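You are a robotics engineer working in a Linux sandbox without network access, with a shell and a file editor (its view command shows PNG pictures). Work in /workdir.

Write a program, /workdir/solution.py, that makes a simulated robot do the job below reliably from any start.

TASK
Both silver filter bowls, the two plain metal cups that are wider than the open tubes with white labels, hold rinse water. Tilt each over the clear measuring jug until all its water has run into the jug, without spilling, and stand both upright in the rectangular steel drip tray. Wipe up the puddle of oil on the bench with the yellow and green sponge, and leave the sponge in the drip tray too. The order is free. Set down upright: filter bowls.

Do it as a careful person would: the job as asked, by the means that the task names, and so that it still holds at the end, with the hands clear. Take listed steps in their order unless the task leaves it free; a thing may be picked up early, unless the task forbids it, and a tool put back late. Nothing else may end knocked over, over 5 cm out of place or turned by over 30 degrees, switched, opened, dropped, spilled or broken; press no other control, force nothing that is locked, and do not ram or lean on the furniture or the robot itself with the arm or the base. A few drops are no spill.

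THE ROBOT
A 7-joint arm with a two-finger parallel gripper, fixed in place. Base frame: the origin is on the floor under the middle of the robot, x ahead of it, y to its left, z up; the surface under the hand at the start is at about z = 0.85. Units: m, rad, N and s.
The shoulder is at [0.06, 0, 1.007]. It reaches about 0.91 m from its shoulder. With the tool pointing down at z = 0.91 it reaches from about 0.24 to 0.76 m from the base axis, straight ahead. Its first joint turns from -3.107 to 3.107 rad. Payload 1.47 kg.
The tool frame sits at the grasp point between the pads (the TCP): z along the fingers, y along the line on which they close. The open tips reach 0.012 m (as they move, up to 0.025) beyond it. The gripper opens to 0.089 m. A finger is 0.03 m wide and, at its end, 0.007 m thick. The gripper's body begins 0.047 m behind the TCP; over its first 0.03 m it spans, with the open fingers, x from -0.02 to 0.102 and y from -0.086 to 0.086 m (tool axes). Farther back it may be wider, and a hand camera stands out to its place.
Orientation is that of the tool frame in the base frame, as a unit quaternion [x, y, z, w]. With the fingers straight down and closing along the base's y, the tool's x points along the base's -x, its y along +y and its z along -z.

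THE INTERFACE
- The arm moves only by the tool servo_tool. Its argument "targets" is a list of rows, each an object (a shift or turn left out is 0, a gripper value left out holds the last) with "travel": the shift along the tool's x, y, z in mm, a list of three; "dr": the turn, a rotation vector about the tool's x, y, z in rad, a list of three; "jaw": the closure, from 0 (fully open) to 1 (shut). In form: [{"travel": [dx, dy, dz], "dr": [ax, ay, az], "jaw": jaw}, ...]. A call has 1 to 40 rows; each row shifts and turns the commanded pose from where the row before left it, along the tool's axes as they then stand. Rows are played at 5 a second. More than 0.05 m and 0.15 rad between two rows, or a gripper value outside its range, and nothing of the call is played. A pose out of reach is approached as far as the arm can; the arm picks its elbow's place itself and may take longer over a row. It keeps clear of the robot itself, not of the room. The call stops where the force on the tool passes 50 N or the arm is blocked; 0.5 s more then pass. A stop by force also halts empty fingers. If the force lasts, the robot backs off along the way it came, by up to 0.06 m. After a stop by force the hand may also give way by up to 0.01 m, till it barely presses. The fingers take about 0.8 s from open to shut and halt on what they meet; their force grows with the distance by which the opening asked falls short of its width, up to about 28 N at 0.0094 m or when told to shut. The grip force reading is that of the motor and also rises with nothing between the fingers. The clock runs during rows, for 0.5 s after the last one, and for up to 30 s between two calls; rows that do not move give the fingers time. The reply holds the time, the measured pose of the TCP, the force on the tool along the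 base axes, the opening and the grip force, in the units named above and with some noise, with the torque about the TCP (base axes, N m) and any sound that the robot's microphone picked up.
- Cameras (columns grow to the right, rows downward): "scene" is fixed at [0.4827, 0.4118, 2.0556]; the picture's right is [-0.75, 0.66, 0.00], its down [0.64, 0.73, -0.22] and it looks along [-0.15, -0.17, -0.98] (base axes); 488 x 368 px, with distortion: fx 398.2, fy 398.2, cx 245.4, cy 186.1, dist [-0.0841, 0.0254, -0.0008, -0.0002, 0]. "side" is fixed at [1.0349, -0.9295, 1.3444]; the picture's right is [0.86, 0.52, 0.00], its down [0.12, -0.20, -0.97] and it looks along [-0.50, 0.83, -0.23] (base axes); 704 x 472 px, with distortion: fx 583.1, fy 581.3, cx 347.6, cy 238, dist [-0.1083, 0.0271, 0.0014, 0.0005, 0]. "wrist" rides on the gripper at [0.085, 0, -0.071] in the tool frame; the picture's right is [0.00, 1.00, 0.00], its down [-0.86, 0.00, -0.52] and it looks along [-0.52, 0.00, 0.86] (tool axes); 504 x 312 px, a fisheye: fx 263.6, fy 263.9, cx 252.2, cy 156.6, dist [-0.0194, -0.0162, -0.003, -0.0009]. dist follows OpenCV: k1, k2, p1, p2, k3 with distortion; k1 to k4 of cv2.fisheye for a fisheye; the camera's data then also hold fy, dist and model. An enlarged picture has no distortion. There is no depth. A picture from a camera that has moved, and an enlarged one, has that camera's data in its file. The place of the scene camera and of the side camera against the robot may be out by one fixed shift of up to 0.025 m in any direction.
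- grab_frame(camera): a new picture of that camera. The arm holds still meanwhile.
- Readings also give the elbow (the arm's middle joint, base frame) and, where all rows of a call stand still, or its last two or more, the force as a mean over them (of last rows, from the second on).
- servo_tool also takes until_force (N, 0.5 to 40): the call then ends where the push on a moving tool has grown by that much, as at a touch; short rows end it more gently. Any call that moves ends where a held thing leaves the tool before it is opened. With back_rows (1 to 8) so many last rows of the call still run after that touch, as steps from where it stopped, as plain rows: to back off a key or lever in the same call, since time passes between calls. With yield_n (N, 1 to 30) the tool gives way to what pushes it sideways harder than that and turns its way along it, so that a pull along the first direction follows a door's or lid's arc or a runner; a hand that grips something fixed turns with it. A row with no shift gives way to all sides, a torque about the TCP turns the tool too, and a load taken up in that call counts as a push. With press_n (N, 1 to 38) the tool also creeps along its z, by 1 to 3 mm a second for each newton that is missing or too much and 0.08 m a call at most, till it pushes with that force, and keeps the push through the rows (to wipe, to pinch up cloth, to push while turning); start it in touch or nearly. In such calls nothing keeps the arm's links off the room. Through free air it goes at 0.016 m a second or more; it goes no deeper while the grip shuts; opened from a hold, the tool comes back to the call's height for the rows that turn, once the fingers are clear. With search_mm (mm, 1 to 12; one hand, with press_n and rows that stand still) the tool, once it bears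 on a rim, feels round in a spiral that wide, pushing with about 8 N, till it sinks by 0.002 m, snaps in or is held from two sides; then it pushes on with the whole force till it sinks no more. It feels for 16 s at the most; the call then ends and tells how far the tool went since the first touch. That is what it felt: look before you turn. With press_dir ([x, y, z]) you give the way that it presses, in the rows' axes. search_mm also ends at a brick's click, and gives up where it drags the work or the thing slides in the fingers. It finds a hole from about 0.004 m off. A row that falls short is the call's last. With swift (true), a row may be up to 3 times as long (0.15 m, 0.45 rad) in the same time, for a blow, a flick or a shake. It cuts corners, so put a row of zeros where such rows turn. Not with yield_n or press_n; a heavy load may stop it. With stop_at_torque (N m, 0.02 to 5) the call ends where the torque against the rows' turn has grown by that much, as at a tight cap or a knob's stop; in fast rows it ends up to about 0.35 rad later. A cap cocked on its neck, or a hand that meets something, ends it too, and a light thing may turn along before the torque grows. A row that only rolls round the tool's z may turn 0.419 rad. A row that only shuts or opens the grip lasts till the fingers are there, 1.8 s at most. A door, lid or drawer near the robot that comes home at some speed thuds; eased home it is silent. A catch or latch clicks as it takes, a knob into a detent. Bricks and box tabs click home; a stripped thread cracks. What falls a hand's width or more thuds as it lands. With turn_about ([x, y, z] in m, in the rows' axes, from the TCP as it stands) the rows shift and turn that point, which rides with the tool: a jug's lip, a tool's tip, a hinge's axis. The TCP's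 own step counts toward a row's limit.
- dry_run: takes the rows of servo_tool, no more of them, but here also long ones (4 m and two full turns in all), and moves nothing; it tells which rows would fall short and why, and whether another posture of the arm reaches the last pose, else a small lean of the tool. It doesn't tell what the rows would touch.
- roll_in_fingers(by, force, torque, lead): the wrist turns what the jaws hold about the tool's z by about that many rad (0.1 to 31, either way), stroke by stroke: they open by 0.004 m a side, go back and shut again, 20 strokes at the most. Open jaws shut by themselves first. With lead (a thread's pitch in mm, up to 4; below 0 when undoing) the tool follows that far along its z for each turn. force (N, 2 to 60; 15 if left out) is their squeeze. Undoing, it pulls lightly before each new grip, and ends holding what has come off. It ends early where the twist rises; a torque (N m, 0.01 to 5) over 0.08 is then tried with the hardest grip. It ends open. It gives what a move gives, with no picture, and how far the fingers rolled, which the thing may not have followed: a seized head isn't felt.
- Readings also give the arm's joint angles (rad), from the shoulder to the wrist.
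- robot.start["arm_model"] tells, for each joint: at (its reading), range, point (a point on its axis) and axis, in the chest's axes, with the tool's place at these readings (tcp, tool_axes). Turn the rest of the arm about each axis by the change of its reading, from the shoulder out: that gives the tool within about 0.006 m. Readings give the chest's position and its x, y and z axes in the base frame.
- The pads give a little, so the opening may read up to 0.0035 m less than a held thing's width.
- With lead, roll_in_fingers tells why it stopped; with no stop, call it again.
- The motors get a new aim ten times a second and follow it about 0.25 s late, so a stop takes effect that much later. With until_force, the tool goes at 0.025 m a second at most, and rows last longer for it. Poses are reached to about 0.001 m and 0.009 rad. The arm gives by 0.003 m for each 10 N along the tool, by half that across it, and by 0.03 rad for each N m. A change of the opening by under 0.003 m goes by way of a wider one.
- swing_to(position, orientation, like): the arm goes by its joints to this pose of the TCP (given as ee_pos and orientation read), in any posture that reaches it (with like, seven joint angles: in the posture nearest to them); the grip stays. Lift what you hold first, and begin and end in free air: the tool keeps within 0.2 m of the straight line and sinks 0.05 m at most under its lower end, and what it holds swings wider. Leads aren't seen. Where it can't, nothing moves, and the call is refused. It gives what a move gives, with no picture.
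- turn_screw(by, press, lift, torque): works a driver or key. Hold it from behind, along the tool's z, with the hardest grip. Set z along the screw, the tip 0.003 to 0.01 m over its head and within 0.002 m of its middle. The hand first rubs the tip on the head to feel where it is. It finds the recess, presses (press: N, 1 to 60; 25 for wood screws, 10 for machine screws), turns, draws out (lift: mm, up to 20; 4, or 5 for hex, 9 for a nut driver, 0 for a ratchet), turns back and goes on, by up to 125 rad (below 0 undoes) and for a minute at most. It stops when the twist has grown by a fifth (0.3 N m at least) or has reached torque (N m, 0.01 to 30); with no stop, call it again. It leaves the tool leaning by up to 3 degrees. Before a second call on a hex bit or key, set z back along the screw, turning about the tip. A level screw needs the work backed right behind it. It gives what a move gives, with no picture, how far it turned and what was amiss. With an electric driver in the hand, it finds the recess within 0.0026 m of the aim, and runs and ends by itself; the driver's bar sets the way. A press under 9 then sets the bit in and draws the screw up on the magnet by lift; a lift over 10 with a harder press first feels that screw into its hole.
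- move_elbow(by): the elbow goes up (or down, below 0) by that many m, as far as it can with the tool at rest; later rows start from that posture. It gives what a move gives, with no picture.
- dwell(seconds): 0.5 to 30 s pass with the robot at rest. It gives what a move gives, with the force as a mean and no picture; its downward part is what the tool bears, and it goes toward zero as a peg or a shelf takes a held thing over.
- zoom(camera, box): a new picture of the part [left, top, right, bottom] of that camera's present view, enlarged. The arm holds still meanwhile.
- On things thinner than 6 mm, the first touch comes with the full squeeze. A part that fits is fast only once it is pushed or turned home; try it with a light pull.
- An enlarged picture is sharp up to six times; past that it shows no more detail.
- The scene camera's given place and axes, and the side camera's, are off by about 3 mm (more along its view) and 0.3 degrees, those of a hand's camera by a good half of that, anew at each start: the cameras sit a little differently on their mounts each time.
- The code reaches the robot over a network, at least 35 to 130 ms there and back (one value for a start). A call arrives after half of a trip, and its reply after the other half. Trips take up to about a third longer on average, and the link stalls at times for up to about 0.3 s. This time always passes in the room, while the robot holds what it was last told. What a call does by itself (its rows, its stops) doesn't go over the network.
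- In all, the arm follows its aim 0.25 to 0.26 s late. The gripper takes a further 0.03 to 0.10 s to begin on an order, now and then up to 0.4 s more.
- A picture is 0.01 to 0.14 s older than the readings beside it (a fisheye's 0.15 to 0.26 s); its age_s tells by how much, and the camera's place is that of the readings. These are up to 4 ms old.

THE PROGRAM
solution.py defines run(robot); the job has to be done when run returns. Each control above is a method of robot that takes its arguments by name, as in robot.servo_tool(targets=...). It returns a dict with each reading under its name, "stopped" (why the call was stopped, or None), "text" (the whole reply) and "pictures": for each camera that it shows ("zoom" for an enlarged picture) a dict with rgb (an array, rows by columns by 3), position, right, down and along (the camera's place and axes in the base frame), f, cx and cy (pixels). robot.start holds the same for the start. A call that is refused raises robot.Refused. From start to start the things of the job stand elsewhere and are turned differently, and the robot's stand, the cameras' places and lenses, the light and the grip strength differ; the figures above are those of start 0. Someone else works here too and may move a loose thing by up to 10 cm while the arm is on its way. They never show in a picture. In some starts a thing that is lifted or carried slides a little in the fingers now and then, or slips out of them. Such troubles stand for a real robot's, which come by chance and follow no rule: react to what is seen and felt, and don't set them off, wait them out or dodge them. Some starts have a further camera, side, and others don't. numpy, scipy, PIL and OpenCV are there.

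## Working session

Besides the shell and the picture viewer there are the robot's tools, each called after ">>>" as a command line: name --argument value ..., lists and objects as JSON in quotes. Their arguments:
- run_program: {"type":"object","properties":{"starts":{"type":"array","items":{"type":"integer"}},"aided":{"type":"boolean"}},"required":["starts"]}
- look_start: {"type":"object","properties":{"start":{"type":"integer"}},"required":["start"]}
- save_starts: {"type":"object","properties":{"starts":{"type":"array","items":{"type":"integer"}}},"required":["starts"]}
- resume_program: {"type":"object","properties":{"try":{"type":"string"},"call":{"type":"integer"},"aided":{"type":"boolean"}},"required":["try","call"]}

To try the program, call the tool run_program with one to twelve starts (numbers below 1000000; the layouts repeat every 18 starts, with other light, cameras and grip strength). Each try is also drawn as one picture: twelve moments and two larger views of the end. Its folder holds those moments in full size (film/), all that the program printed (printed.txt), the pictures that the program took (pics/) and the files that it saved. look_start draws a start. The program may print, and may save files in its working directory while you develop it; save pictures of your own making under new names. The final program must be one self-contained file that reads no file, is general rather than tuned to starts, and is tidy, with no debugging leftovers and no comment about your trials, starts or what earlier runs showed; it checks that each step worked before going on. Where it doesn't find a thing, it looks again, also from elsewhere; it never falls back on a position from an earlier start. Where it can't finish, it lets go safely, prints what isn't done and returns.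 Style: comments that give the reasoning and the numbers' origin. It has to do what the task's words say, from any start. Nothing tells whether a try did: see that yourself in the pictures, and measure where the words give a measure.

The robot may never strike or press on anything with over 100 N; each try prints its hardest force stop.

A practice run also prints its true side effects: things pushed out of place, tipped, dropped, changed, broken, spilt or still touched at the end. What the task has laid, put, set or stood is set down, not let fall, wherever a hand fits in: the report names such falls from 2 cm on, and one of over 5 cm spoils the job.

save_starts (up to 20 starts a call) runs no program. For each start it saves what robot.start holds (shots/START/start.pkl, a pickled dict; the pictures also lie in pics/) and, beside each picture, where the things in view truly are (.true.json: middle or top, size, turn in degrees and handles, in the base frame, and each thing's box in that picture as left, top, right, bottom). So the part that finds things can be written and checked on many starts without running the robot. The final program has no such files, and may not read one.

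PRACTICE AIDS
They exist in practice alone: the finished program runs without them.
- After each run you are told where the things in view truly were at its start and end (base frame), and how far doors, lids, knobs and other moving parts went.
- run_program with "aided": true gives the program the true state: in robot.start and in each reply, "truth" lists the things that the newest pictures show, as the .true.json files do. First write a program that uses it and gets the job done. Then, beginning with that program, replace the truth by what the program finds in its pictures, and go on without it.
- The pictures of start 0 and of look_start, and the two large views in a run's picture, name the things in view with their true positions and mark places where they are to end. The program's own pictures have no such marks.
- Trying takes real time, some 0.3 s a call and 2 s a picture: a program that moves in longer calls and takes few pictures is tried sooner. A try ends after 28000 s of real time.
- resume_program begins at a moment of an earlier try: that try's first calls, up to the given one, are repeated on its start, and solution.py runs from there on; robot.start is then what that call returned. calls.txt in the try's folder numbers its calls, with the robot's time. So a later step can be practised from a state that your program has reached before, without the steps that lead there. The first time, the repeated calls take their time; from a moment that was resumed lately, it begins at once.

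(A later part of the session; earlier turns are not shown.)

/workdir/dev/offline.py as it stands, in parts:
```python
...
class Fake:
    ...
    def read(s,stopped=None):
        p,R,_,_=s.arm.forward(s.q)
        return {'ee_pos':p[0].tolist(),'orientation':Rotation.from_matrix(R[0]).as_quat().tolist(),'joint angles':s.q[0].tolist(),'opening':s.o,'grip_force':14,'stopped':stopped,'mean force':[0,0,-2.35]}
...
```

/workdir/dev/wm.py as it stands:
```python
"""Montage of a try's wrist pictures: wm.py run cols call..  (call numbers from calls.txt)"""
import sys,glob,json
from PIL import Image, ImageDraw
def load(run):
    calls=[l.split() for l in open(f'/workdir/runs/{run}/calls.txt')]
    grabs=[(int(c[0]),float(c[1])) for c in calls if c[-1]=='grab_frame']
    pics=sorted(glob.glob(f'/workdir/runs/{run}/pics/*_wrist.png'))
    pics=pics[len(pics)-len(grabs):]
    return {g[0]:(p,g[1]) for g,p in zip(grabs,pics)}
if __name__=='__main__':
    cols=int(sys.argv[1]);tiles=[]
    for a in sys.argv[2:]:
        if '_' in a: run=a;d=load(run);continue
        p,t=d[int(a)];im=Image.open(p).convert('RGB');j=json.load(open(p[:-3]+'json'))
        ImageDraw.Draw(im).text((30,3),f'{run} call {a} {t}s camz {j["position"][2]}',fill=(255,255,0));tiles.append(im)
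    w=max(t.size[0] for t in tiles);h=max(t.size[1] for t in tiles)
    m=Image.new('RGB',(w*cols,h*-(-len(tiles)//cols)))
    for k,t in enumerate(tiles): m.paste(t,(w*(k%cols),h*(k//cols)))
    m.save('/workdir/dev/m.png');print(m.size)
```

>>> run_program --starts '[109,110,111,112,113,114,115,116,117,118]'

```text
start 109: the program ran to its end; ended at 559 s after 379 calls; force stops 0; side effects: none; picture: runs/044_start109/film.png
truly, at the start (base frame, m): filter bowl middle [0.328, 0.194, 0.91], turned -54.0 degrees; measuring jug middle [0.531, 0.048, 0.922], turned -154.0 degrees; drip tray top [0.723, -0.181, 0.854], turned 141.0 degrees; filter bowl middle [0.233, 0.312, 0.91], turned -54.0 degrees; sponge middle [0.462, 0.488, 0.866]
truly, at the end (base frame, m): filter bowl middle [0.821, -0.199, 0.914], turned 135.0 degrees; measuring jug middle [0.531, 0.048, 0.922], turned -154.0 degrees; drip tray top [0.723, -0.181, 0.854], turned 141.0 degrees; filter bowl middle [0.684, -0.092, 0.914], turned -168.0 degrees; sponge middle [0.694, -0.173, 0.87]; drip tray middle [0.723, -0.181, 0.875], turned 141.0 degrees
truly, parts that move: tare key slides from 0 (shut) to 2 (open) mm: -0 at the start, -0 to -0 on the way, -0 at the end; ultrasonic bath power button slides from 0 (shut) to 2 (open) mm: -0 at the start, -0 to -0 on the way, -0 at the end; ultrasonic bath timer knob turns from 0 (shut) to 270 (open) degrees: 0 at the start, 0 to 0 on the way, 0 at the end; sander trigger turns from 0 (shut) to 6 (open) degrees: -0 at the start, -0 to -0 on the way, -0 at the end
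The job is done.

start 110: the program ran to its end; ended at 552 s after 349 calls; force stops 0; side effects: none; picture: runs/044_start110/film.png
truly, at the start (base frame, m): filter bowl middle [0.438, 0.179, 0.91], turned 115.0 degrees; measuring jug middle [0.505, 0.067, 0.922], turned 45.0 degrees; drip tray top [0.668, -0.14, 0.854], turned -67.0 degrees; filter bowl middle [0.325, 0.246, 0.91], turned 161.0 degrees; sponge middle [0.318, 0.419, 0.866]
truly, at the end (base frame, m): filter bowl middle [0.659, -0.235, 0.914], turned 157.0 degrees; measuring jug middle [0.505, 0.067, 0.922], turned 45.0 degrees; drip tray top [0.668, -0.14, 0.854], turned -67.0 degrees; filter bowl middle [0.591, -0.077, 0.914], turned -88.0 degrees; sponge middle [0.701, -0.123, 0.87]; drip tray middle [0.668, -0.14, 0.875], turned -67.0 degrees
truly, parts that move: tare key slides from 0 (shut) to 2 (open) mm: -0 at the start, -0 to -0 on the way, -0 at the end; ultrasonic bath timer knob turns from 0 (shut) to 270 (open) degrees: 0 at the start, 0 to 0 on the way, 0 at the end; ultrasonic bath power button slides from 0 (shut) to 2 (open) mm: -0 at the start, -0 to -0 on the way, -0 at the end
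The job is done.

start 111: the program ran to its end; ended at 553 s after 372 calls; force stops 0; side effects: none; picture: runs/044_start111/film.png
truly, at the start (base frame, m): filter bowl middle [0.406, 0.225, 0.91], turned 138.0 degrees; measuring jug middle [0.45, 0.04, 0.922], turned 23.0 degrees; drip tray top [0.665, -0.113, 0.854], turned -45.0 degrees; filter bowl middle [0.232, 0.344, 0.91], turned 42.0 degrees; sponge middle [0.258, 0.465, 0.866]
truly, at the end (base frame, m): filter bowl middle [0.693, -0.21, 0.914], turned 57.0 degrees; measuring jug middle [0.45, 0.04, 0.922], turned 23.0 degrees; drip tray top [0.665, -0.113, 0.854], turned -45.0 degrees; filter bowl middle [0.693, -0.083, 0.914], turned 165.0 degrees; sponge middle [0.584, -0.085, 0.87]; drip tray middle [0.665, -0.113, 0.875], turned -45.0 degrees
truly, parts that move: tare key slides from 0 (shut) to 2 (open) mm: -0 at the start, -0 to -0 on the way, -0 at the end; ultrasonic bath power button slides from 0 (shut) to 2 (open) mm: -0 at the start, -0 to -0 on the way, -0 at the end; ultrasonic bath timer knob turns from 0 (shut) to 270 (open) degrees: 0 at the start, 0 to 0 on the way, 0 at the end
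The job is done.

start 112: the program ran to its end; ended at 560 s after 362 calls; force stops 0; side effects: none; picture: runs/044_start112/film.png
truly, at the start (base frame, m): filter bowl middle [0.303, 0.116, 0.91], turned -51.0 degrees; measuring jug middle [0.559, 0.007, 0.922], turned 17.0 degrees; drip tray top [0.719, -0.245, 0.854], turned -43.0 degrees; filter bowl middle [0.182, 0.42, 0.91], turned 47.0 degrees; sponge middle [0.524, 0.461, 0.866]
truly, at the end (base frame, m): filter bowl middle [0.746, -0.336, 0.914], turned -43.0 degrees; measuring jug middle [0.559, 0.007, 0.922], turned 17.0 degrees; drip tray top [0.719, -0.245, 0.854], turned -43.0 degrees; filter bowl middle [0.683, -0.153, 0.914], turned -117.0 degrees; sponge middle [0.685, -0.237, 0.87]; drip tray middle [0.719, -0.245, 0.875], turned -43.0 degrees
truly, parts that move: tare key slides from 0 (shut) to 2 (open) mm: -0 at the start, -0 to -0 on the way, -0 at the end; ultrasonic bath timer knob turns from 0 (shut) to 270 (open) degrees: 0 at the start, 0 to 0 on the way, 0 at the end; ultrasonic bath power button slides from 0 (shut) to 2 (open) mm: -0 at the start, -0 to -0 on the way, -0 at the end
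The job is done.

start 113: the program ran to its end; ended at 565 s after 363 calls; force stops 0; side effects: none; picture: runs/044_start113/film.png
truly, at the start (base frame, m): filter bowl middle [0.254, 0.219, 0.91], turned -89.0 degrees; measuring jug middle [0.443, 0.029, 0.922], turned 44.0 degrees; drip tray top [0.695, -0.261, 0.854], turned 120.0 degrees; filter bowl middle [0.138, 0.303, 0.91], turned -28.0 degrees; sponge middle [0.587, 0.309, 0.866]
truly, at the end (base frame, m): filter bowl middle [0.777, -0.308, 0.914], turned 125.0 degrees; measuring jug middle [0.443, 0.029, 0.922], turned 44.0 degrees; drip tray top [0.695, -0.261, 0.854], turned 120.0 degrees; filter bowl middle [0.612, -0.208, 0.914], turned 41.0 degrees; sponge middle [0.685, -0.262, 0.87]; drip tray middle [0.695, -0.261, 0.875], turned 120.0 degrees; metal sleeve middle [0.796, -0.032, 0.905], turned -33.0 degrees
truly, parts that move: tare key slides from 0 (shut) to 2 (open) mm: -0 at the start, -0 to -0 on the way, -0 at the end; ultrasonic bath timer knob turns from 0 (shut) to 270 (open) degrees: 0 at the start, 0 to 0 on the way, 0 at the end; sander trigger turns from 0 (shut) to 6 (open) degrees: -0 at the start, -0 to -0 on the way, -0 at the end
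The job is done.

start 114: the program ran to its end; ended at 557 s after 338 calls; force stops 0; side effects: none; picture: runs/044_start114/film.png
truly, at the start (base frame, m): filter bowl middle [0.414, 0.123, 0.91], turned -161.0 degrees; measuring jug middle [0.557, -0.022, 0.922], turned 61.0 degrees; drip tray top [0.754, -0.213, 0.854], turned -134.0 degrees; filter bowl middle [0.331, 0.308, 0.91], turned 23.0 degrees; sponge middle [0.53, 0.406, 0.866]
truly, at the end (base frame, m): filter bowl middle [0.732, -0.308, 0.914], turned -115.0 degrees; measuring jug middle [0.557, -0.022, 0.922], turned 61.0 degrees; drip tray top [0.754, -0.213, 0.854], turned -134.0 degrees; filter bowl middle [0.783, -0.117, 0.914], turned -69.0 degrees; sponge middle [0.747, -0.206, 0.87]; drip tray middle [0.754, -0.213, 0.875], turned -134.0 degrees
truly, parts that move: tare key slides from 0 (shut) to 2 (open) mm: -0 at the start, -0 to -0 on the way, -0 at the end; ultrasonic bath timer knob turns from 0 (shut) to 270 (open) degrees: 0 at the start, 0 to 0 on the way, 0 at the end; ultrasonic bath power button slides from 0 (shut) to 2 (open) mm: -0 at the start, -0 to -0 on the way, -0 at the end; sander trigger turns from 0 (shut) to 6 (open) degrees: -0 at the start, -0 to -0 on the way, -0 at the end
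The job is done.

start 115: the program ran to its end; ended at 601 s after 388 calls; force stops 0; side effects: none; picture: runs/044_start115/film.png
truly, at the start (base frame, m): filter bowl middle [0.376, 0.12, 0.91], turned -25.0 degrees; measuring jug middle [0.541, 0.032, 0.922], turned 45.0 degrees; drip tray top [0.755, -0.225, 0.854], turned 155.0 degrees; filter bowl middle [0.269, 0.269, 0.91], turned -174.0 degrees; sponge middle [0.541, 0.411, 0.866]
truly, at the end (base frame, m): filter bowl middle [0.693, -0.148, 0.914], turned 75.0 degrees; measuring jug middle [0.541, 0.032, 0.922], turned 45.0 degrees; drip tray top [0.755, -0.225, 0.854], turned 155.0 degrees; filter bowl middle [0.791, -0.292, 0.914], turned -173.0 degrees; sponge middle [0.728, -0.224, 0.87]; drip tray middle [0.755, -0.225, 0.875], turned 155.0 degrees
truly, parts that move: tare key slides from 0 (shut) to 2 (open) mm: -0 at the start, -0 to -0 on the way, -0 at the end; ultrasonic bath power button slides from 0 (shut) to 2 (open) mm: -0 at the start, -0 to -0 on the way, -0 at the end; ultrasonic bath timer knob turns from 0 (shut) to 270 (open) degrees: 0 at the start, 0 to 0 on the way, 0 at the end
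The job is done.

start 116: the program ran to its end; ended at 540 s after 343 calls; force stops 0; side effects: none; picture: runs/044_start116/film.png
truly, at the start (base frame, m): filter bowl middle [0.382, 0.154, 0.91], turned -77.0 degrees; measuring jug middle [0.505, 0.067, 0.922], turned 45.0 degrees; drip tray top [0.666, -0.147, 0.854], turned 141.0 degrees; filter bowl middle [0.259, 0.224, 0.91], turned 59.0 degrees; sponge middle [0.532, 0.475, 0.866]
truly, at the end (base frame, m): filter bowl middle [0.571, -0.125, 0.914], turned -118.0 degrees; measuring jug middle [0.505, 0.067, 0.922], turned 45.0 degrees; drip tray top [0.666, -0.147, 0.854], turned 141.0 degrees; filter bowl middle [0.703, -0.231, 0.914], turned 49.0 degrees; sponge middle [0.676, -0.132, 0.87]; drip tray middle [0.666, -0.147, 0.875], turned 141.0 degrees
truly, parts that move: tare key slides from 0 (shut) to 2 (open) mm: -0 at the start, -0 to -0 on the way, -0 at the end; ultrasonic bath power button slides from 0 (shut) to 2 (open) mm: -0 at the start, -0 to -0 on the way, -0 at the end; ultrasonic bath timer knob turns from 0 (shut) to 270 (open) degrees: 0 at the start, 0 to 0 on the way, 0 at the end
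The job is done.

start 117: the program ran to its end; ended at 584 s after 369 calls; force stops 0; side effects: none; picture: runs/044_start117/film.png
truly, at the start (base frame, m): filter bowl middle [0.524, 0.182, 0.91], turned -58.0 degrees; measuring jug middle [0.445, 0.077, 0.922], turned -38.0 degrees; drip tray top [0.74, -0.15, 0.854], turned 152.0 degrees; filter bowl middle [0.37, 0.226, 0.91], turned -25.0 degrees; sponge middle [0.59, 0.474, 0.866]
truly, at the end (base frame, m): filter bowl middle [0.796, -0.228, 0.914], turned -14.0 degrees; measuring jug middle [0.445, 0.077, 0.922], turned -38.0 degrees; drip tray top [0.74, -0.15, 0.854], turned 152.0 degrees; filter bowl middle [0.694, -0.068, 0.914], turned -35.0 degrees; sponge middle [0.654, -0.142, 0.87]; drip tray middle [0.74, -0.15, 0.875], turned 152.0 degrees
truly, parts that move: tare key slides from 0 (shut) to 2 (open) mm: -0 at the start, -0 to -0 on the way, -0 at the end; ultrasonic bath timer knob turns from 0 (shut) to 270 (open) degrees: 0 at the start, 0 to 0 on the way, 0 at the end; ultrasonic bath power button slides from 0 (shut) to 2 (open) mm: -0 at the start, -0 to -0 on the way, -0 at the end
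The job is done.

start 118: the program ran to its end; ended at 557 s after 345 calls; force stops 0; side effects: none; picture: runs/044_start118/film.png
truly, at the start (base frame, m): filter bowl middle [0.434, 0.095, 0.91], turned -63.0 degrees; measuring jug middle [0.576, 0.067, 0.922], turned 45.0 degrees; drip tray top [0.735, -0.113, 0.854], turned -45.0 degrees; filter bowl middle [0.414, 0.28, 0.91], turned -5.0 degrees; sponge middle [0.566, 0.434, 0.866]
truly, at the end (base frame, m): filter bowl middle [0.642, -0.083, 0.914], turned 37.0 degrees; measuring jug middle [0.576, 0.067, 0.922], turned 45.0 degrees; drip tray top [0.735, -0.113, 0.854], turned -45.0 degrees; filter bowl middle [0.766, -0.202, 0.914], turned -119.0 degrees; sponge middle [0.767, -0.085, 0.87]; drip tray middle [0.735, -0.113, 0.875], turned -45.0 degrees
truly, parts that move: tare key slides from 0 (shut) to 2 (open) mm: -0 at the start, -0 to -0 on the way, -0 at the end; ultrasonic bath timer knob turns from 0 (shut) to 270 (open) degrees: 0 at the start, 0 to 0 on the way, 0 at the end; ultrasonic bath power button slides from 0 (shut) to 2 (open) mm: -0 at the start, -0 to -0 on the way, -0 at the end
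The job is done.
```

```bash
cd /workdir && cat dev/ends.py; python dev/ends.py '044_start*'
```

```text
"""First and last film frame of each try, side by side."""
import sys, glob
from PIL import Image, ImageDraw
runs=[d for a in sys.argv[1:] for d in sorted(glob.glob('/workdir/runs/'+a))]
tiles=[]
for d in runs:
    fs=sorted(glob.glob(d+'/film/*.png'))
    a,b=Image.open(fs[0]).convert('RGB'),Image.open(fs[-1]).convert('RGB')
    w,h=a.size; s=480/w
    t=Image.new('RGB',(960,int(h*s)))
    t.paste(a.resize((480,int(h*s)),Image.LANCZOS),(0,0));t.paste(b.resize((480,int(h*s)),Image.LANCZOS),(480,0))
    ImageDraw.Draw(t).text((3,3),d.split('/')[-1],fill=(255,255,0))
    tiles.append(t)
H=max(t.size[1] for t in tiles)
m=Image.new('RGB',(1920,H*((len(tiles)+1)//2)))
for k,t in enumerate(tiles): m.paste(t,(960*(k%2),H*(k//2)))
m.save('/workdir/dev/m.png');print(m.size)
(1920, 1500)
```

View /workdir/dev/m.png

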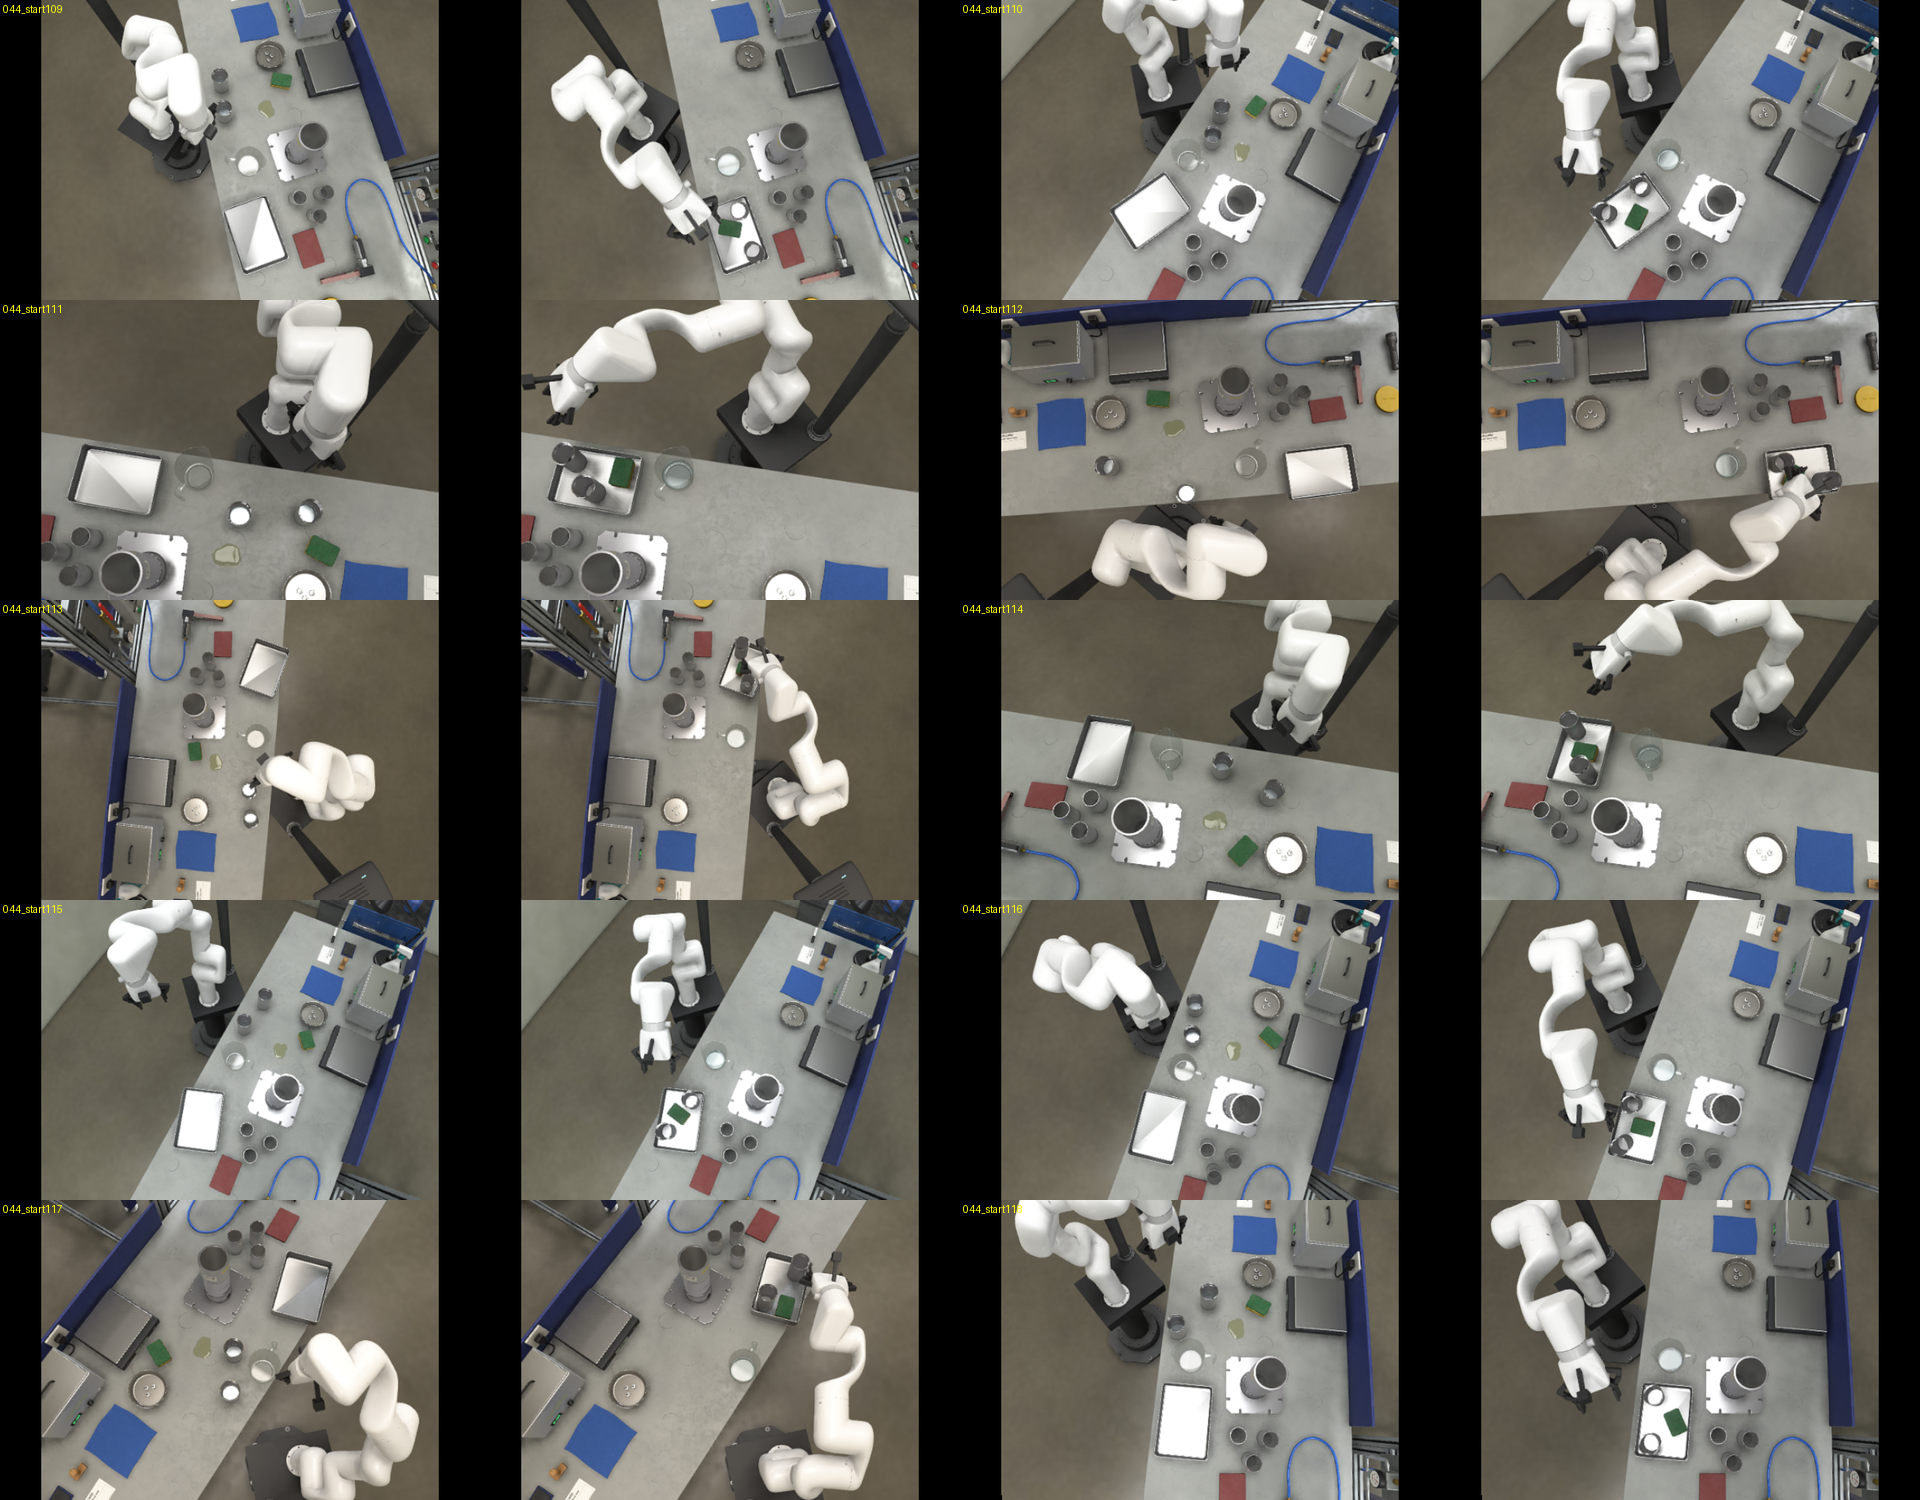

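```bash
cd /workdir/dev && cat > empt.py <<'E'
"""The look into each bowl after the lift (full) and before it is set down (emptied)."""
import sys,glob,json,os,numpy as np
from PIL import Image,ImageDraw
from wm import load
rows=[]
for run in [os.path.basename(d) for a in sys.argv[1:] for d in sorted(glob.glob('/workdir/runs/'+a))]:
    d=load(run);seq=[]
    for c,(p,t) in d.items():
        j=json.load(open(p[:-3]+'json'));ax=np.array([j[k] for k in('right','down','along')])
        axes=ax.T@np.array([[0,1,0],[-0.857,0,-0.515],[-0.515,0,0.857]]);seq.append((p,abs(np.degrees(np.arcsin(axes[2,1])))))
    k=[i for i in range(len(seq)-1) if seq[i][1]>35 and seq[i+1][1]<5]
    rows.append((run,[seq[k[0]-2][0]]+[seq[i+2][0] for i in k]))
W=150;m=Image.new('RGB',(W*12,W*-(-len(rows)//4)))
for r,(run,ps) in enumerate(rows):
    for c,p in enumerate(ps[:3]):
        i=Image.open(p).convert('RGB');w,h=i.size;i=i.crop((w//2-125,h-250,w//2+125,h)).resize((W,W),Image.LANCZOS)
        ImageDraw.Draw(i).text((2,2),run[9:]+(' full' if c==0 else ' poured'),fill=(255,255,0));m.paste(i,(W*(3*(r%4)+c),W*(r//4)))
m.save('m.png');print(m.size)
E
python empt.py '044_start*'
```

```text
(1800, 450)
```

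View /workdir/dev/m.png

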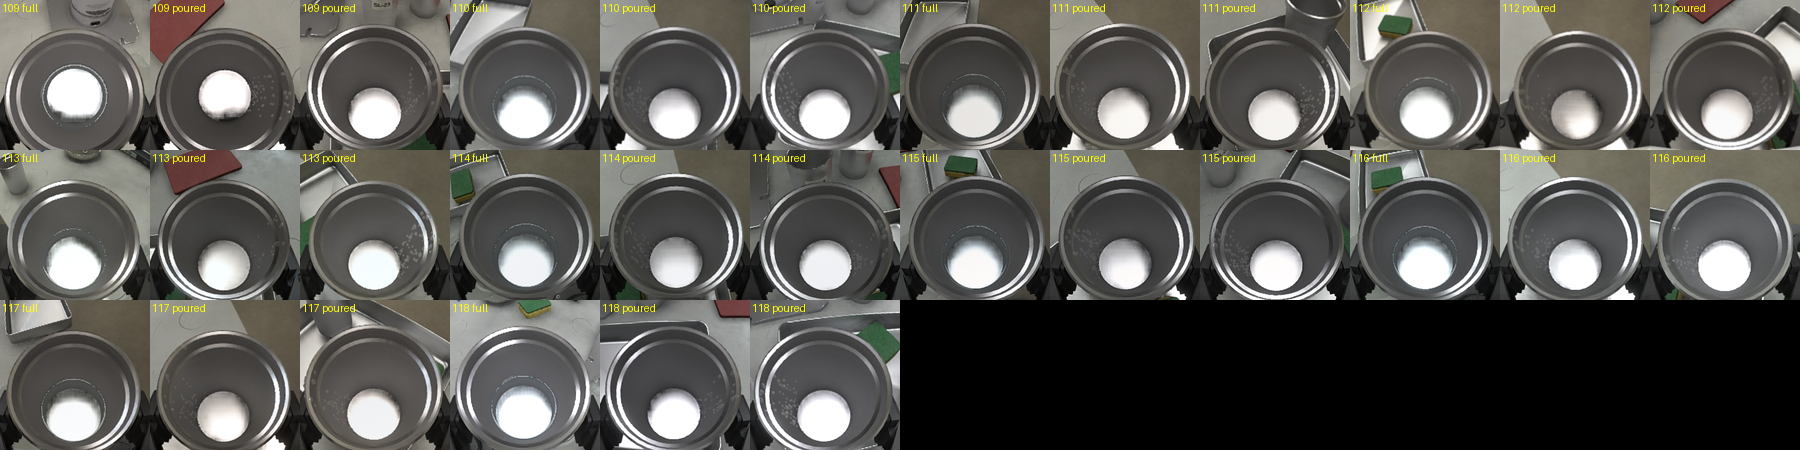

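>>> run_program --starts '[119,120,121,122,123,124,125,126]'

```text
start 119: the program ran to its end; ended at 516 s after 327 calls; force stops 0; side effects: none; picture: runs/045_start119/film.png
truly, at the start (base frame, m): filter bowl middle [0.257, 0.195, 0.91], turned 116.0 degrees; measuring jug middle [0.5, 0.047, 0.922], turned 45.0 degrees; drip tray top [0.656, -0.133, 0.854], turned -62.0 degrees; filter bowl middle [0.281, 0.376, 0.91], turned 27.0 degrees; sponge middle [0.438, 0.396, 0.866]
truly, at the end (base frame, m): filter bowl middle [0.656, -0.229, 0.914], turned -25.0 degrees; measuring jug middle [0.5, 0.047, 0.922], turned 45.0 degrees; drip tray top [0.656, -0.133, 0.854], turned -62.0 degrees; filter bowl middle [0.659, -0.036, 0.914], turned -72.0 degrees; sponge middle [0.645, -0.138, 0.87]; drip tray middle [0.656, -0.133, 0.875], turned -62.0 degrees
truly, parts that move: tare key slides from 0 (shut) to 2 (open) mm: -0 at the start, -0 to -0 on the way, -0 at the end; ultrasonic bath timer knob turns from 0 (shut) to 270 (open) degrees: 0 at the start, 0 to 0 on the way, 0 at the end; ultrasonic bath power button slides from 0 (shut) to 2 (open) mm: -0 at the start, -0 to -0 on the way, -0 at the end
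The job is done.

start 120: the program ran to its end; ended at 527 s after 333 calls; force stops 0; side effects: none; picture: runs/045_start120/film.png
truly, at the start (base frame, m): filter bowl middle [0.274, 0.313, 0.91], turned 4.0 degrees; measuring jug middle [0.541, 0.102, 0.922], turned 45.0 degrees; drip tray top [0.699, -0.123, 0.854], turned 126.0 degrees; filter bowl middle [0.387, 0.113, 0.91], turned 50.0 degrees; sponge middle [0.324, 0.491, 0.866]
truly, at the end (base frame, m): filter bowl middle [0.688, -0.02, 0.914], turned -111.0 degrees; measuring jug middle [0.541, 0.102, 0.922], turned 45.0 degrees; drip tray top [0.699, -0.123, 0.854], turned 126.0 degrees; filter bowl middle [0.71, -0.216, 0.914], turned 13.0 degrees; sponge middle [0.655, -0.127, 0.87]; drip tray middle [0.699, -0.123, 0.875], turned 126.0 degrees
truly, parts that move: ultrasonic bath power button slides from 0 (shut) to 2 (open) mm: -0 at the start, -0 to -0 on the way, -0 at the end; ultrasonic bath timer knob turns from 0 (shut) to 270 (open) degrees: 0 at the start, 0 to 0 on the way, 0 at the end; tare key slides from 0 (shut) to 2 (open) mm: -0 at the start, -0 to -0 on the way, -0 at the end
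The job is done.

start 121: the program ran to its end; ended at 543 s after 351 calls; force stops 0; side effects: none; picture: runs/045_start121/film.png
truly, at the start (base frame, m): filter bowl middle [0.411, 0.238, 0.91], turned -175.0 degrees; measuring jug middle [0.484, 0.041, 0.922], turned -22.0 degrees; drip tray top [0.75, -0.191, 0.854], turned -42.0 degrees; filter bowl middle [0.254, 0.347, 0.91], turned 21.0 degrees; sponge middle [0.474, 0.361, 0.866]
truly, at the end (base frame, m): filter bowl middle [0.802, -0.172, 0.914], turned -27.0 degrees; measuring jug middle [0.484, 0.041, 0.922], turned -22.0 degrees; drip tray top [0.75, -0.191, 0.854], turned -42.0 degrees; filter bowl middle [0.785, -0.276, 0.914], turned -104.0 degrees; sponge middle [0.704, -0.16, 0.87]; drip tray middle [0.75, -0.191, 0.875], turned -42.0 degrees
truly, parts that move: tare key slides from 0 (shut) to 2 (open) mm: -0 at the start, -0 to -0 on the way, -0 at the end; sander trigger turns from 0 (shut) to 6 (open) degrees: -0 at the start, -0 to -0 on the way, -0 at the end; ultrasonic bath timer knob turns from 0 (shut) to 270 (open) degrees: 0 at the start, 0 to 0 on the way, 0 at the end; ultrasonic bath power button slides from 0 (shut) to 2 (open) mm: -0 at the start, -0 to -0 on the way, -0 at the end
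The job is done.

start 122: the program ran to its end; ended at 522 s after 342 calls; force stops 0; side effects: none; picture: runs/045_start122/film.png
truly, at the start (base frame, m): filter bowl middle [0.254, 0.262, 0.91], turned 134.0 degrees; measuring jug middle [0.541, 0.102, 0.922], turned 45.0 degrees; drip tray top [0.66, -0.092, 0.854], turned 139.0 degrees; filter bowl middle [0.374, 0.346, 0.91], turned -40.0 degrees; sponge middle [0.57, 0.466, 0.866]
truly, at the end (base frame, m): filter bowl middle [0.758, -0.114, 0.914], turned 26.0 degrees; measuring jug middle [0.541, 0.102, 0.922], turned 45.0 degrees; drip tray top [0.66, -0.092, 0.854], turned 139.0 degrees; filter bowl middle [0.566, -0.073, 0.914], turned -5.0 degrees; sponge middle [0.653, -0.098, 0.87]; drip tray middle [0.66, -0.092, 0.875], turned 139.0 degrees
truly, parts that move: tare key slides from 0 (shut) to 2 (open) mm: -0 at the start, -0 to -0 on the way, -0 at the end; ultrasonic bath power button slides from 0 (shut) to 2 (open) mm: -0 at the start, -0 to -0 on the way, -0 at the end; ultrasonic bath timer knob turns from 0 (shut) to 270 (open) degrees: 0 at the start, 0 to 0 on the way, 0 at the end
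The job is done.

start 123: the program ran to its end; ended at 557 s after 380 calls; force stops 0; side effects: none; picture: runs/045_start123/film.png
truly, at the start (base frame, m): filter bowl middle [0.363, 0.303, 0.91], turned 52.0 degrees; measuring jug middle [0.505, 0.067, 0.922], turned 45.0 degrees; drip tray top [0.663, -0.189, 0.854], turned -44.0 degrees; filter bowl middle [0.291, 0.247, 0.91], turned -47.0 degrees; sponge middle [0.591, 0.393, 0.866]
truly, at the end (base frame, m): filter bowl middle [0.713, -0.173, 0.914], turned -84.0 degrees; measuring jug middle [0.505, 0.067, 0.922], turned 45.0 degrees; drip tray top [0.663, -0.189, 0.854], turned -44.0 degrees; filter bowl middle [0.566, -0.164, 0.914], turned 128.0 degrees; sponge middle [0.689, -0.269, 0.87]; drip tray middle [0.663, -0.189, 0.875], turned -44.0 degrees
truly, parts that move: tare key slides from 0 (shut) to 2 (open) mm: -0 at the start, -0 to -0 on the way, -0 at the end; ultrasonic bath power button slides from 0 (shut) to 2 (open) mm: -0 at the start, -0 to -0 on the way, -0 at the end; ultrasonic bath timer knob turns from 0 (shut) to 270 (open) degrees: 0 at the start, 0 to 0 on the way, 0 at the end
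The job is done.

start 124: the program ran to its end; ended at 543 s after 336 calls; force stops 0; side effects: none; picture: runs/045_start124/film.png
truly, at the start (base frame, m): filter bowl middle [0.4, 0.264, 0.91], turned 141.0 degrees; measuring jug middle [0.444, 0.064, 0.922], turned -136.0 degrees; drip tray top [0.649, -0.076, 0.854], turned -44.0 degrees; filter bowl middle [0.168, 0.363, 0.91], turned -77.0 degrees; sponge middle [0.403, 0.431, 0.866]
truly, at the end (base frame, m): filter bowl middle [0.698, -0.059, 0.914], turned -128.0 degrees; measuring jug middle [0.444, 0.064, 0.922], turned -136.0 degrees; drip tray top [0.649, -0.076, 0.854], turned -44.0 degrees; filter bowl middle [0.552, -0.051, 0.914], turned 143.0 degrees; sponge middle [0.673, -0.158, 0.87]; drip tray middle [0.649, -0.076, 0.875], turned -44.0 degrees
truly, parts that move: tare key slides from 0 (shut) to 2 (open) mm: -0 at the start, -0 to -0 on the way, -0 at the end; sander trigger turns from 0 (shut) to 6 (open) degrees: -0 at the start, -0 to -0 on the way, -0 at the end; ultrasonic bath timer knob turns from 0 (shut) to 270 (open) degrees: 0 at the start, 0 to 0 on the way, 0 at the end; ultrasonic bath power button slides from 0 (shut) to 2 (open) mm: -0 at the start, -0 to -0 on the way, -0 at the end
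The job is done.

start 125: the program ran to its end; ended at 537 s after 349 calls; force stops 0; side effects: none; picture: runs/045_start125/film.png
truly, at the start (base frame, m): filter bowl middle [0.303, 0.142, 0.91], turned 149.0 degrees; measuring jug middle [0.456, 0.06, 0.922], turned -49.0 degrees; drip tray top [0.674, -0.102, 0.854], turned 134.0 degrees; filter bowl middle [0.159, 0.424, 0.91], turned 152.0 degrees; sponge middle [0.403, 0.431, 0.866]
truly, at the end (base frame, m): filter bowl middle [0.745, -0.153, 0.914], turned 151.0 degrees; measuring jug middle [0.456, 0.06, 0.922], turned -49.0 degrees; drip tray top [0.674, -0.102, 0.854], turned 134.0 degrees; filter bowl middle [0.624, -0.027, 0.914], turned 57.0 degrees; sponge middle [0.665, -0.11, 0.87]; drip tray middle [0.674, -0.102, 0.875], turned 134.0 degrees
truly, parts that move: tare key slides from 0 (shut) to 2 (open) mm: -0 at the start, -0 to -0 on the way, -0 at the end; ultrasonic bath timer knob turns from 0 (shut) to 270 (open) degrees: 0 at the start, 0 to 0 on the way, 0 at the end; ultrasonic bath power button slides from 0 (shut) to 2 (open) mm: -0 at the start, -0 to -0 on the way, -0 at the end; sander trigger turns from 0 (shut) to 6 (open) degrees: -0 at the start, -0 to -0 on the way, -0 at the end
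The job is done.

start 126: the program ran to its end; ended at 528 s after 330 calls; force stops 0; side effects: none; picture: runs/045_start126/film.png
truly, at the start (base frame, m): filter bowl middle [0.285, 0.412, 0.91], turned 42.0 degrees; measuring jug middle [0.354, 0.184, 0.922], turned 48.0 degrees; drip tray top [0.578, -0.066, 0.854], turned 45.0 degrees; filter bowl middle [0.073, 0.368, 0.91], turned -14.0 degrees; sponge middle [0.52, 0.481, 0.866]
truly, at the end (base frame, m): filter bowl middle [0.553, -0.162, 0.914], turned -53.0 degrees; measuring jug middle [0.354, 0.184, 0.922], turned 48.0 degrees; drip tray top [0.578, -0.066, 0.854], turned 45.0 degrees; filter bowl middle [0.673, -0.038, 0.914], turned 178.0 degrees; sponge middle [0.566, -0.056, 0.87]; drip tray middle [0.578, -0.066, 0.875], turned 45.0 degrees
truly, parts that move: tare key slides from 0 (shut) to 2 (open) mm: -0 at the start, -0 to -0 on the way, -0 at the end; ultrasonic bath power button slides from 0 (shut) to 2 (open) mm: -0 at the start, -0 to -0 on the way, -0 at the end; ultrasonic bath timer knob turns from 0 (shut) to 270 (open) degrees: 0 at the start, 0 to 0 on the way, 0 at the end
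The job is done.
```

```bash
cd /workdir && cmp solution.py dev/solution_044.py && echo same && ls runs | grep '^045' && python dev/ends.py '045_start*' && cp dev/m.png dev/m_ends045.png && cd dev && python empt.py '045_start*' && cp m.png m_empt045.png && ls -la m_ends045.png m_empt045.png
```

```text
same
045_start119
045_start120
045_start121
045_start122
045_start123
045_start124
045_start125
045_start126
(1920, 1200)
(1800, 300)
-rw-r--r-- 1 agent agent  794541 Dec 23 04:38 m_empt045.png
-rw-r--r-- 1 agent agent 2199446 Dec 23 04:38 m_ends045.png
```

View /workdir/dev/m_ends045.png

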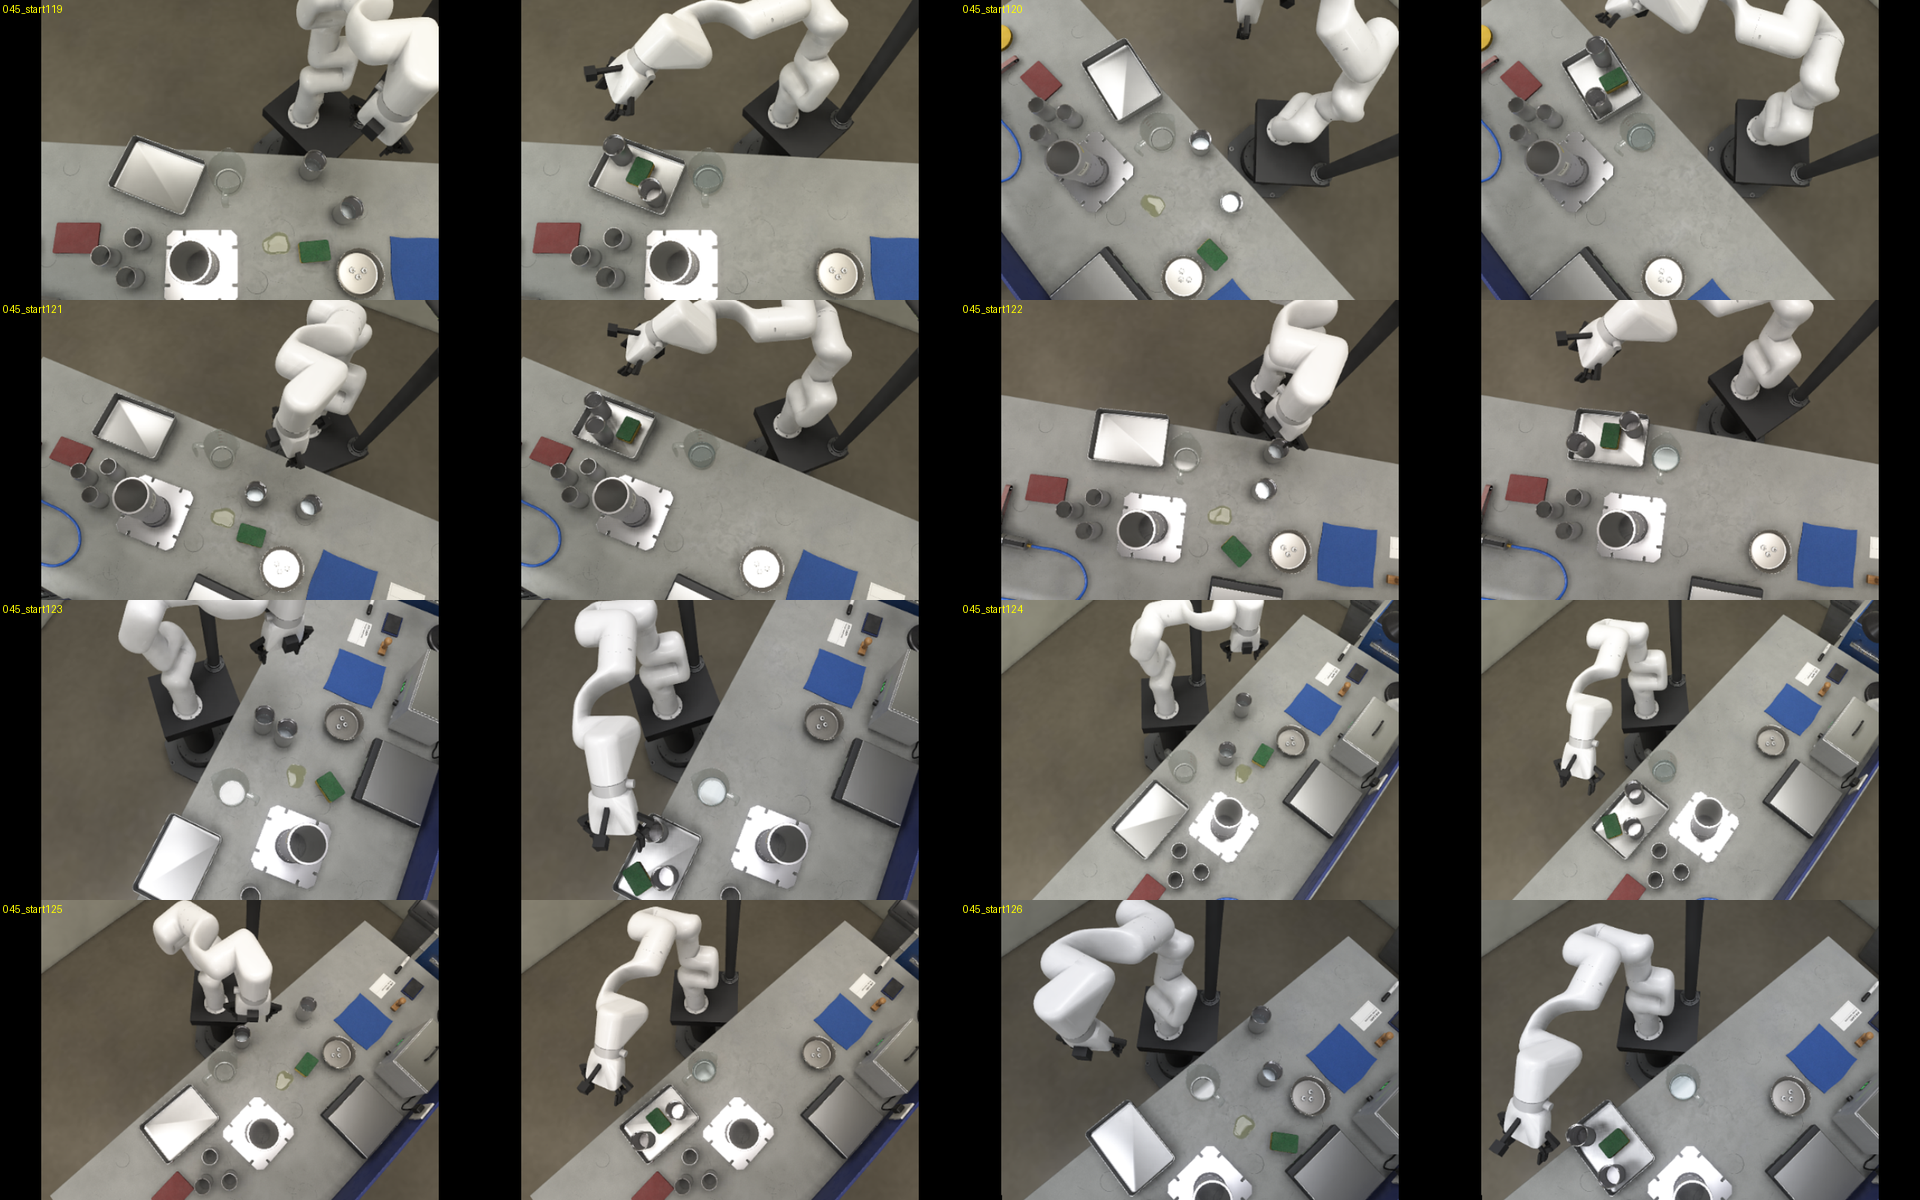

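View /workdir/dev/m_empt045.png

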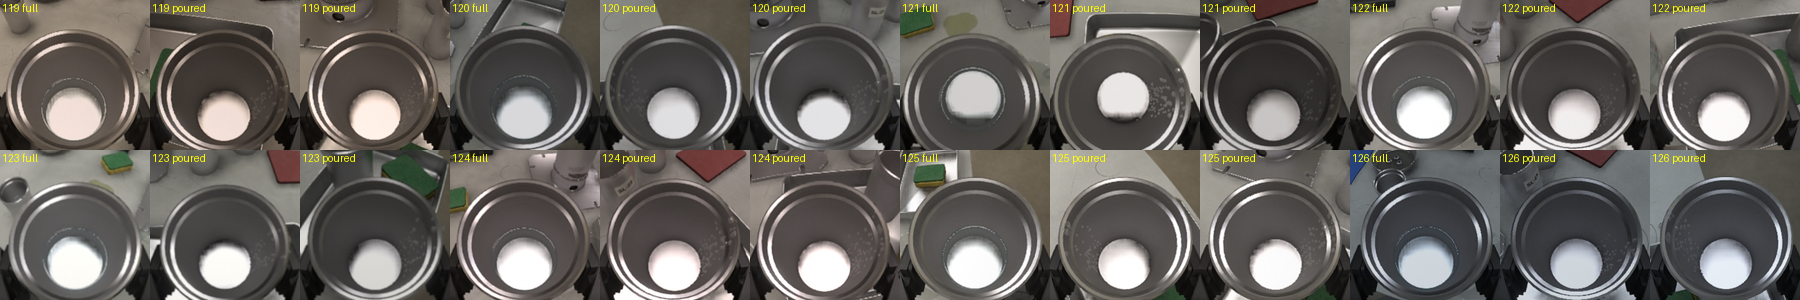

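```bash
cd /workdir && python -c "import ast;ast.parse(open('solution.py').read());print('parses')" && wc -l solution.py && grep -nE '^(import|from) ' solution.py; echo '-- file access / truth / trial talk:'; grep -nEi 'open\(|pickle|imread|imwrite|\.save\(|np\.load|truth|trial|earlier run|start [0-9]+|debug|TODO' solution.py; echo '-- last lines of the 18 tries:'; for d in runs/044_start* runs/045_start*; do printf '%s: ' "$(basename $d)"; tail -n 1 $d/printed.txt; done
```

```text
parses
1434 solution.py
14:from collections import Counter
15:from dataclasses import dataclass, replace
16:from functools import partial
17:from itertools import islice, product
19:import cv2
20:import numpy as np
21:from scipy import ndimage
22:from scipy.spatial.transform import Rotation
-- file access / truth / trial talk:
-- last lines of the 18 tries:
044_start109: The job is done.
044_start110: The job is done.
044_start111: The job is done.
044_start112: The job is done.
044_start113: The job is done.
044_start114: The job is done.
044_start115: The job is done.
044_start116: The job is done.
044_start117: The job is done.
044_start118: The job is done.
045_start119: The job is done.
045_start120: The job is done.
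045_start121: The job is done.
045_start122: The job is done.
045_start123: The job is done.
045_start124: The job is done.
045_start125: The job is done.
045_start126: The job is done.
```

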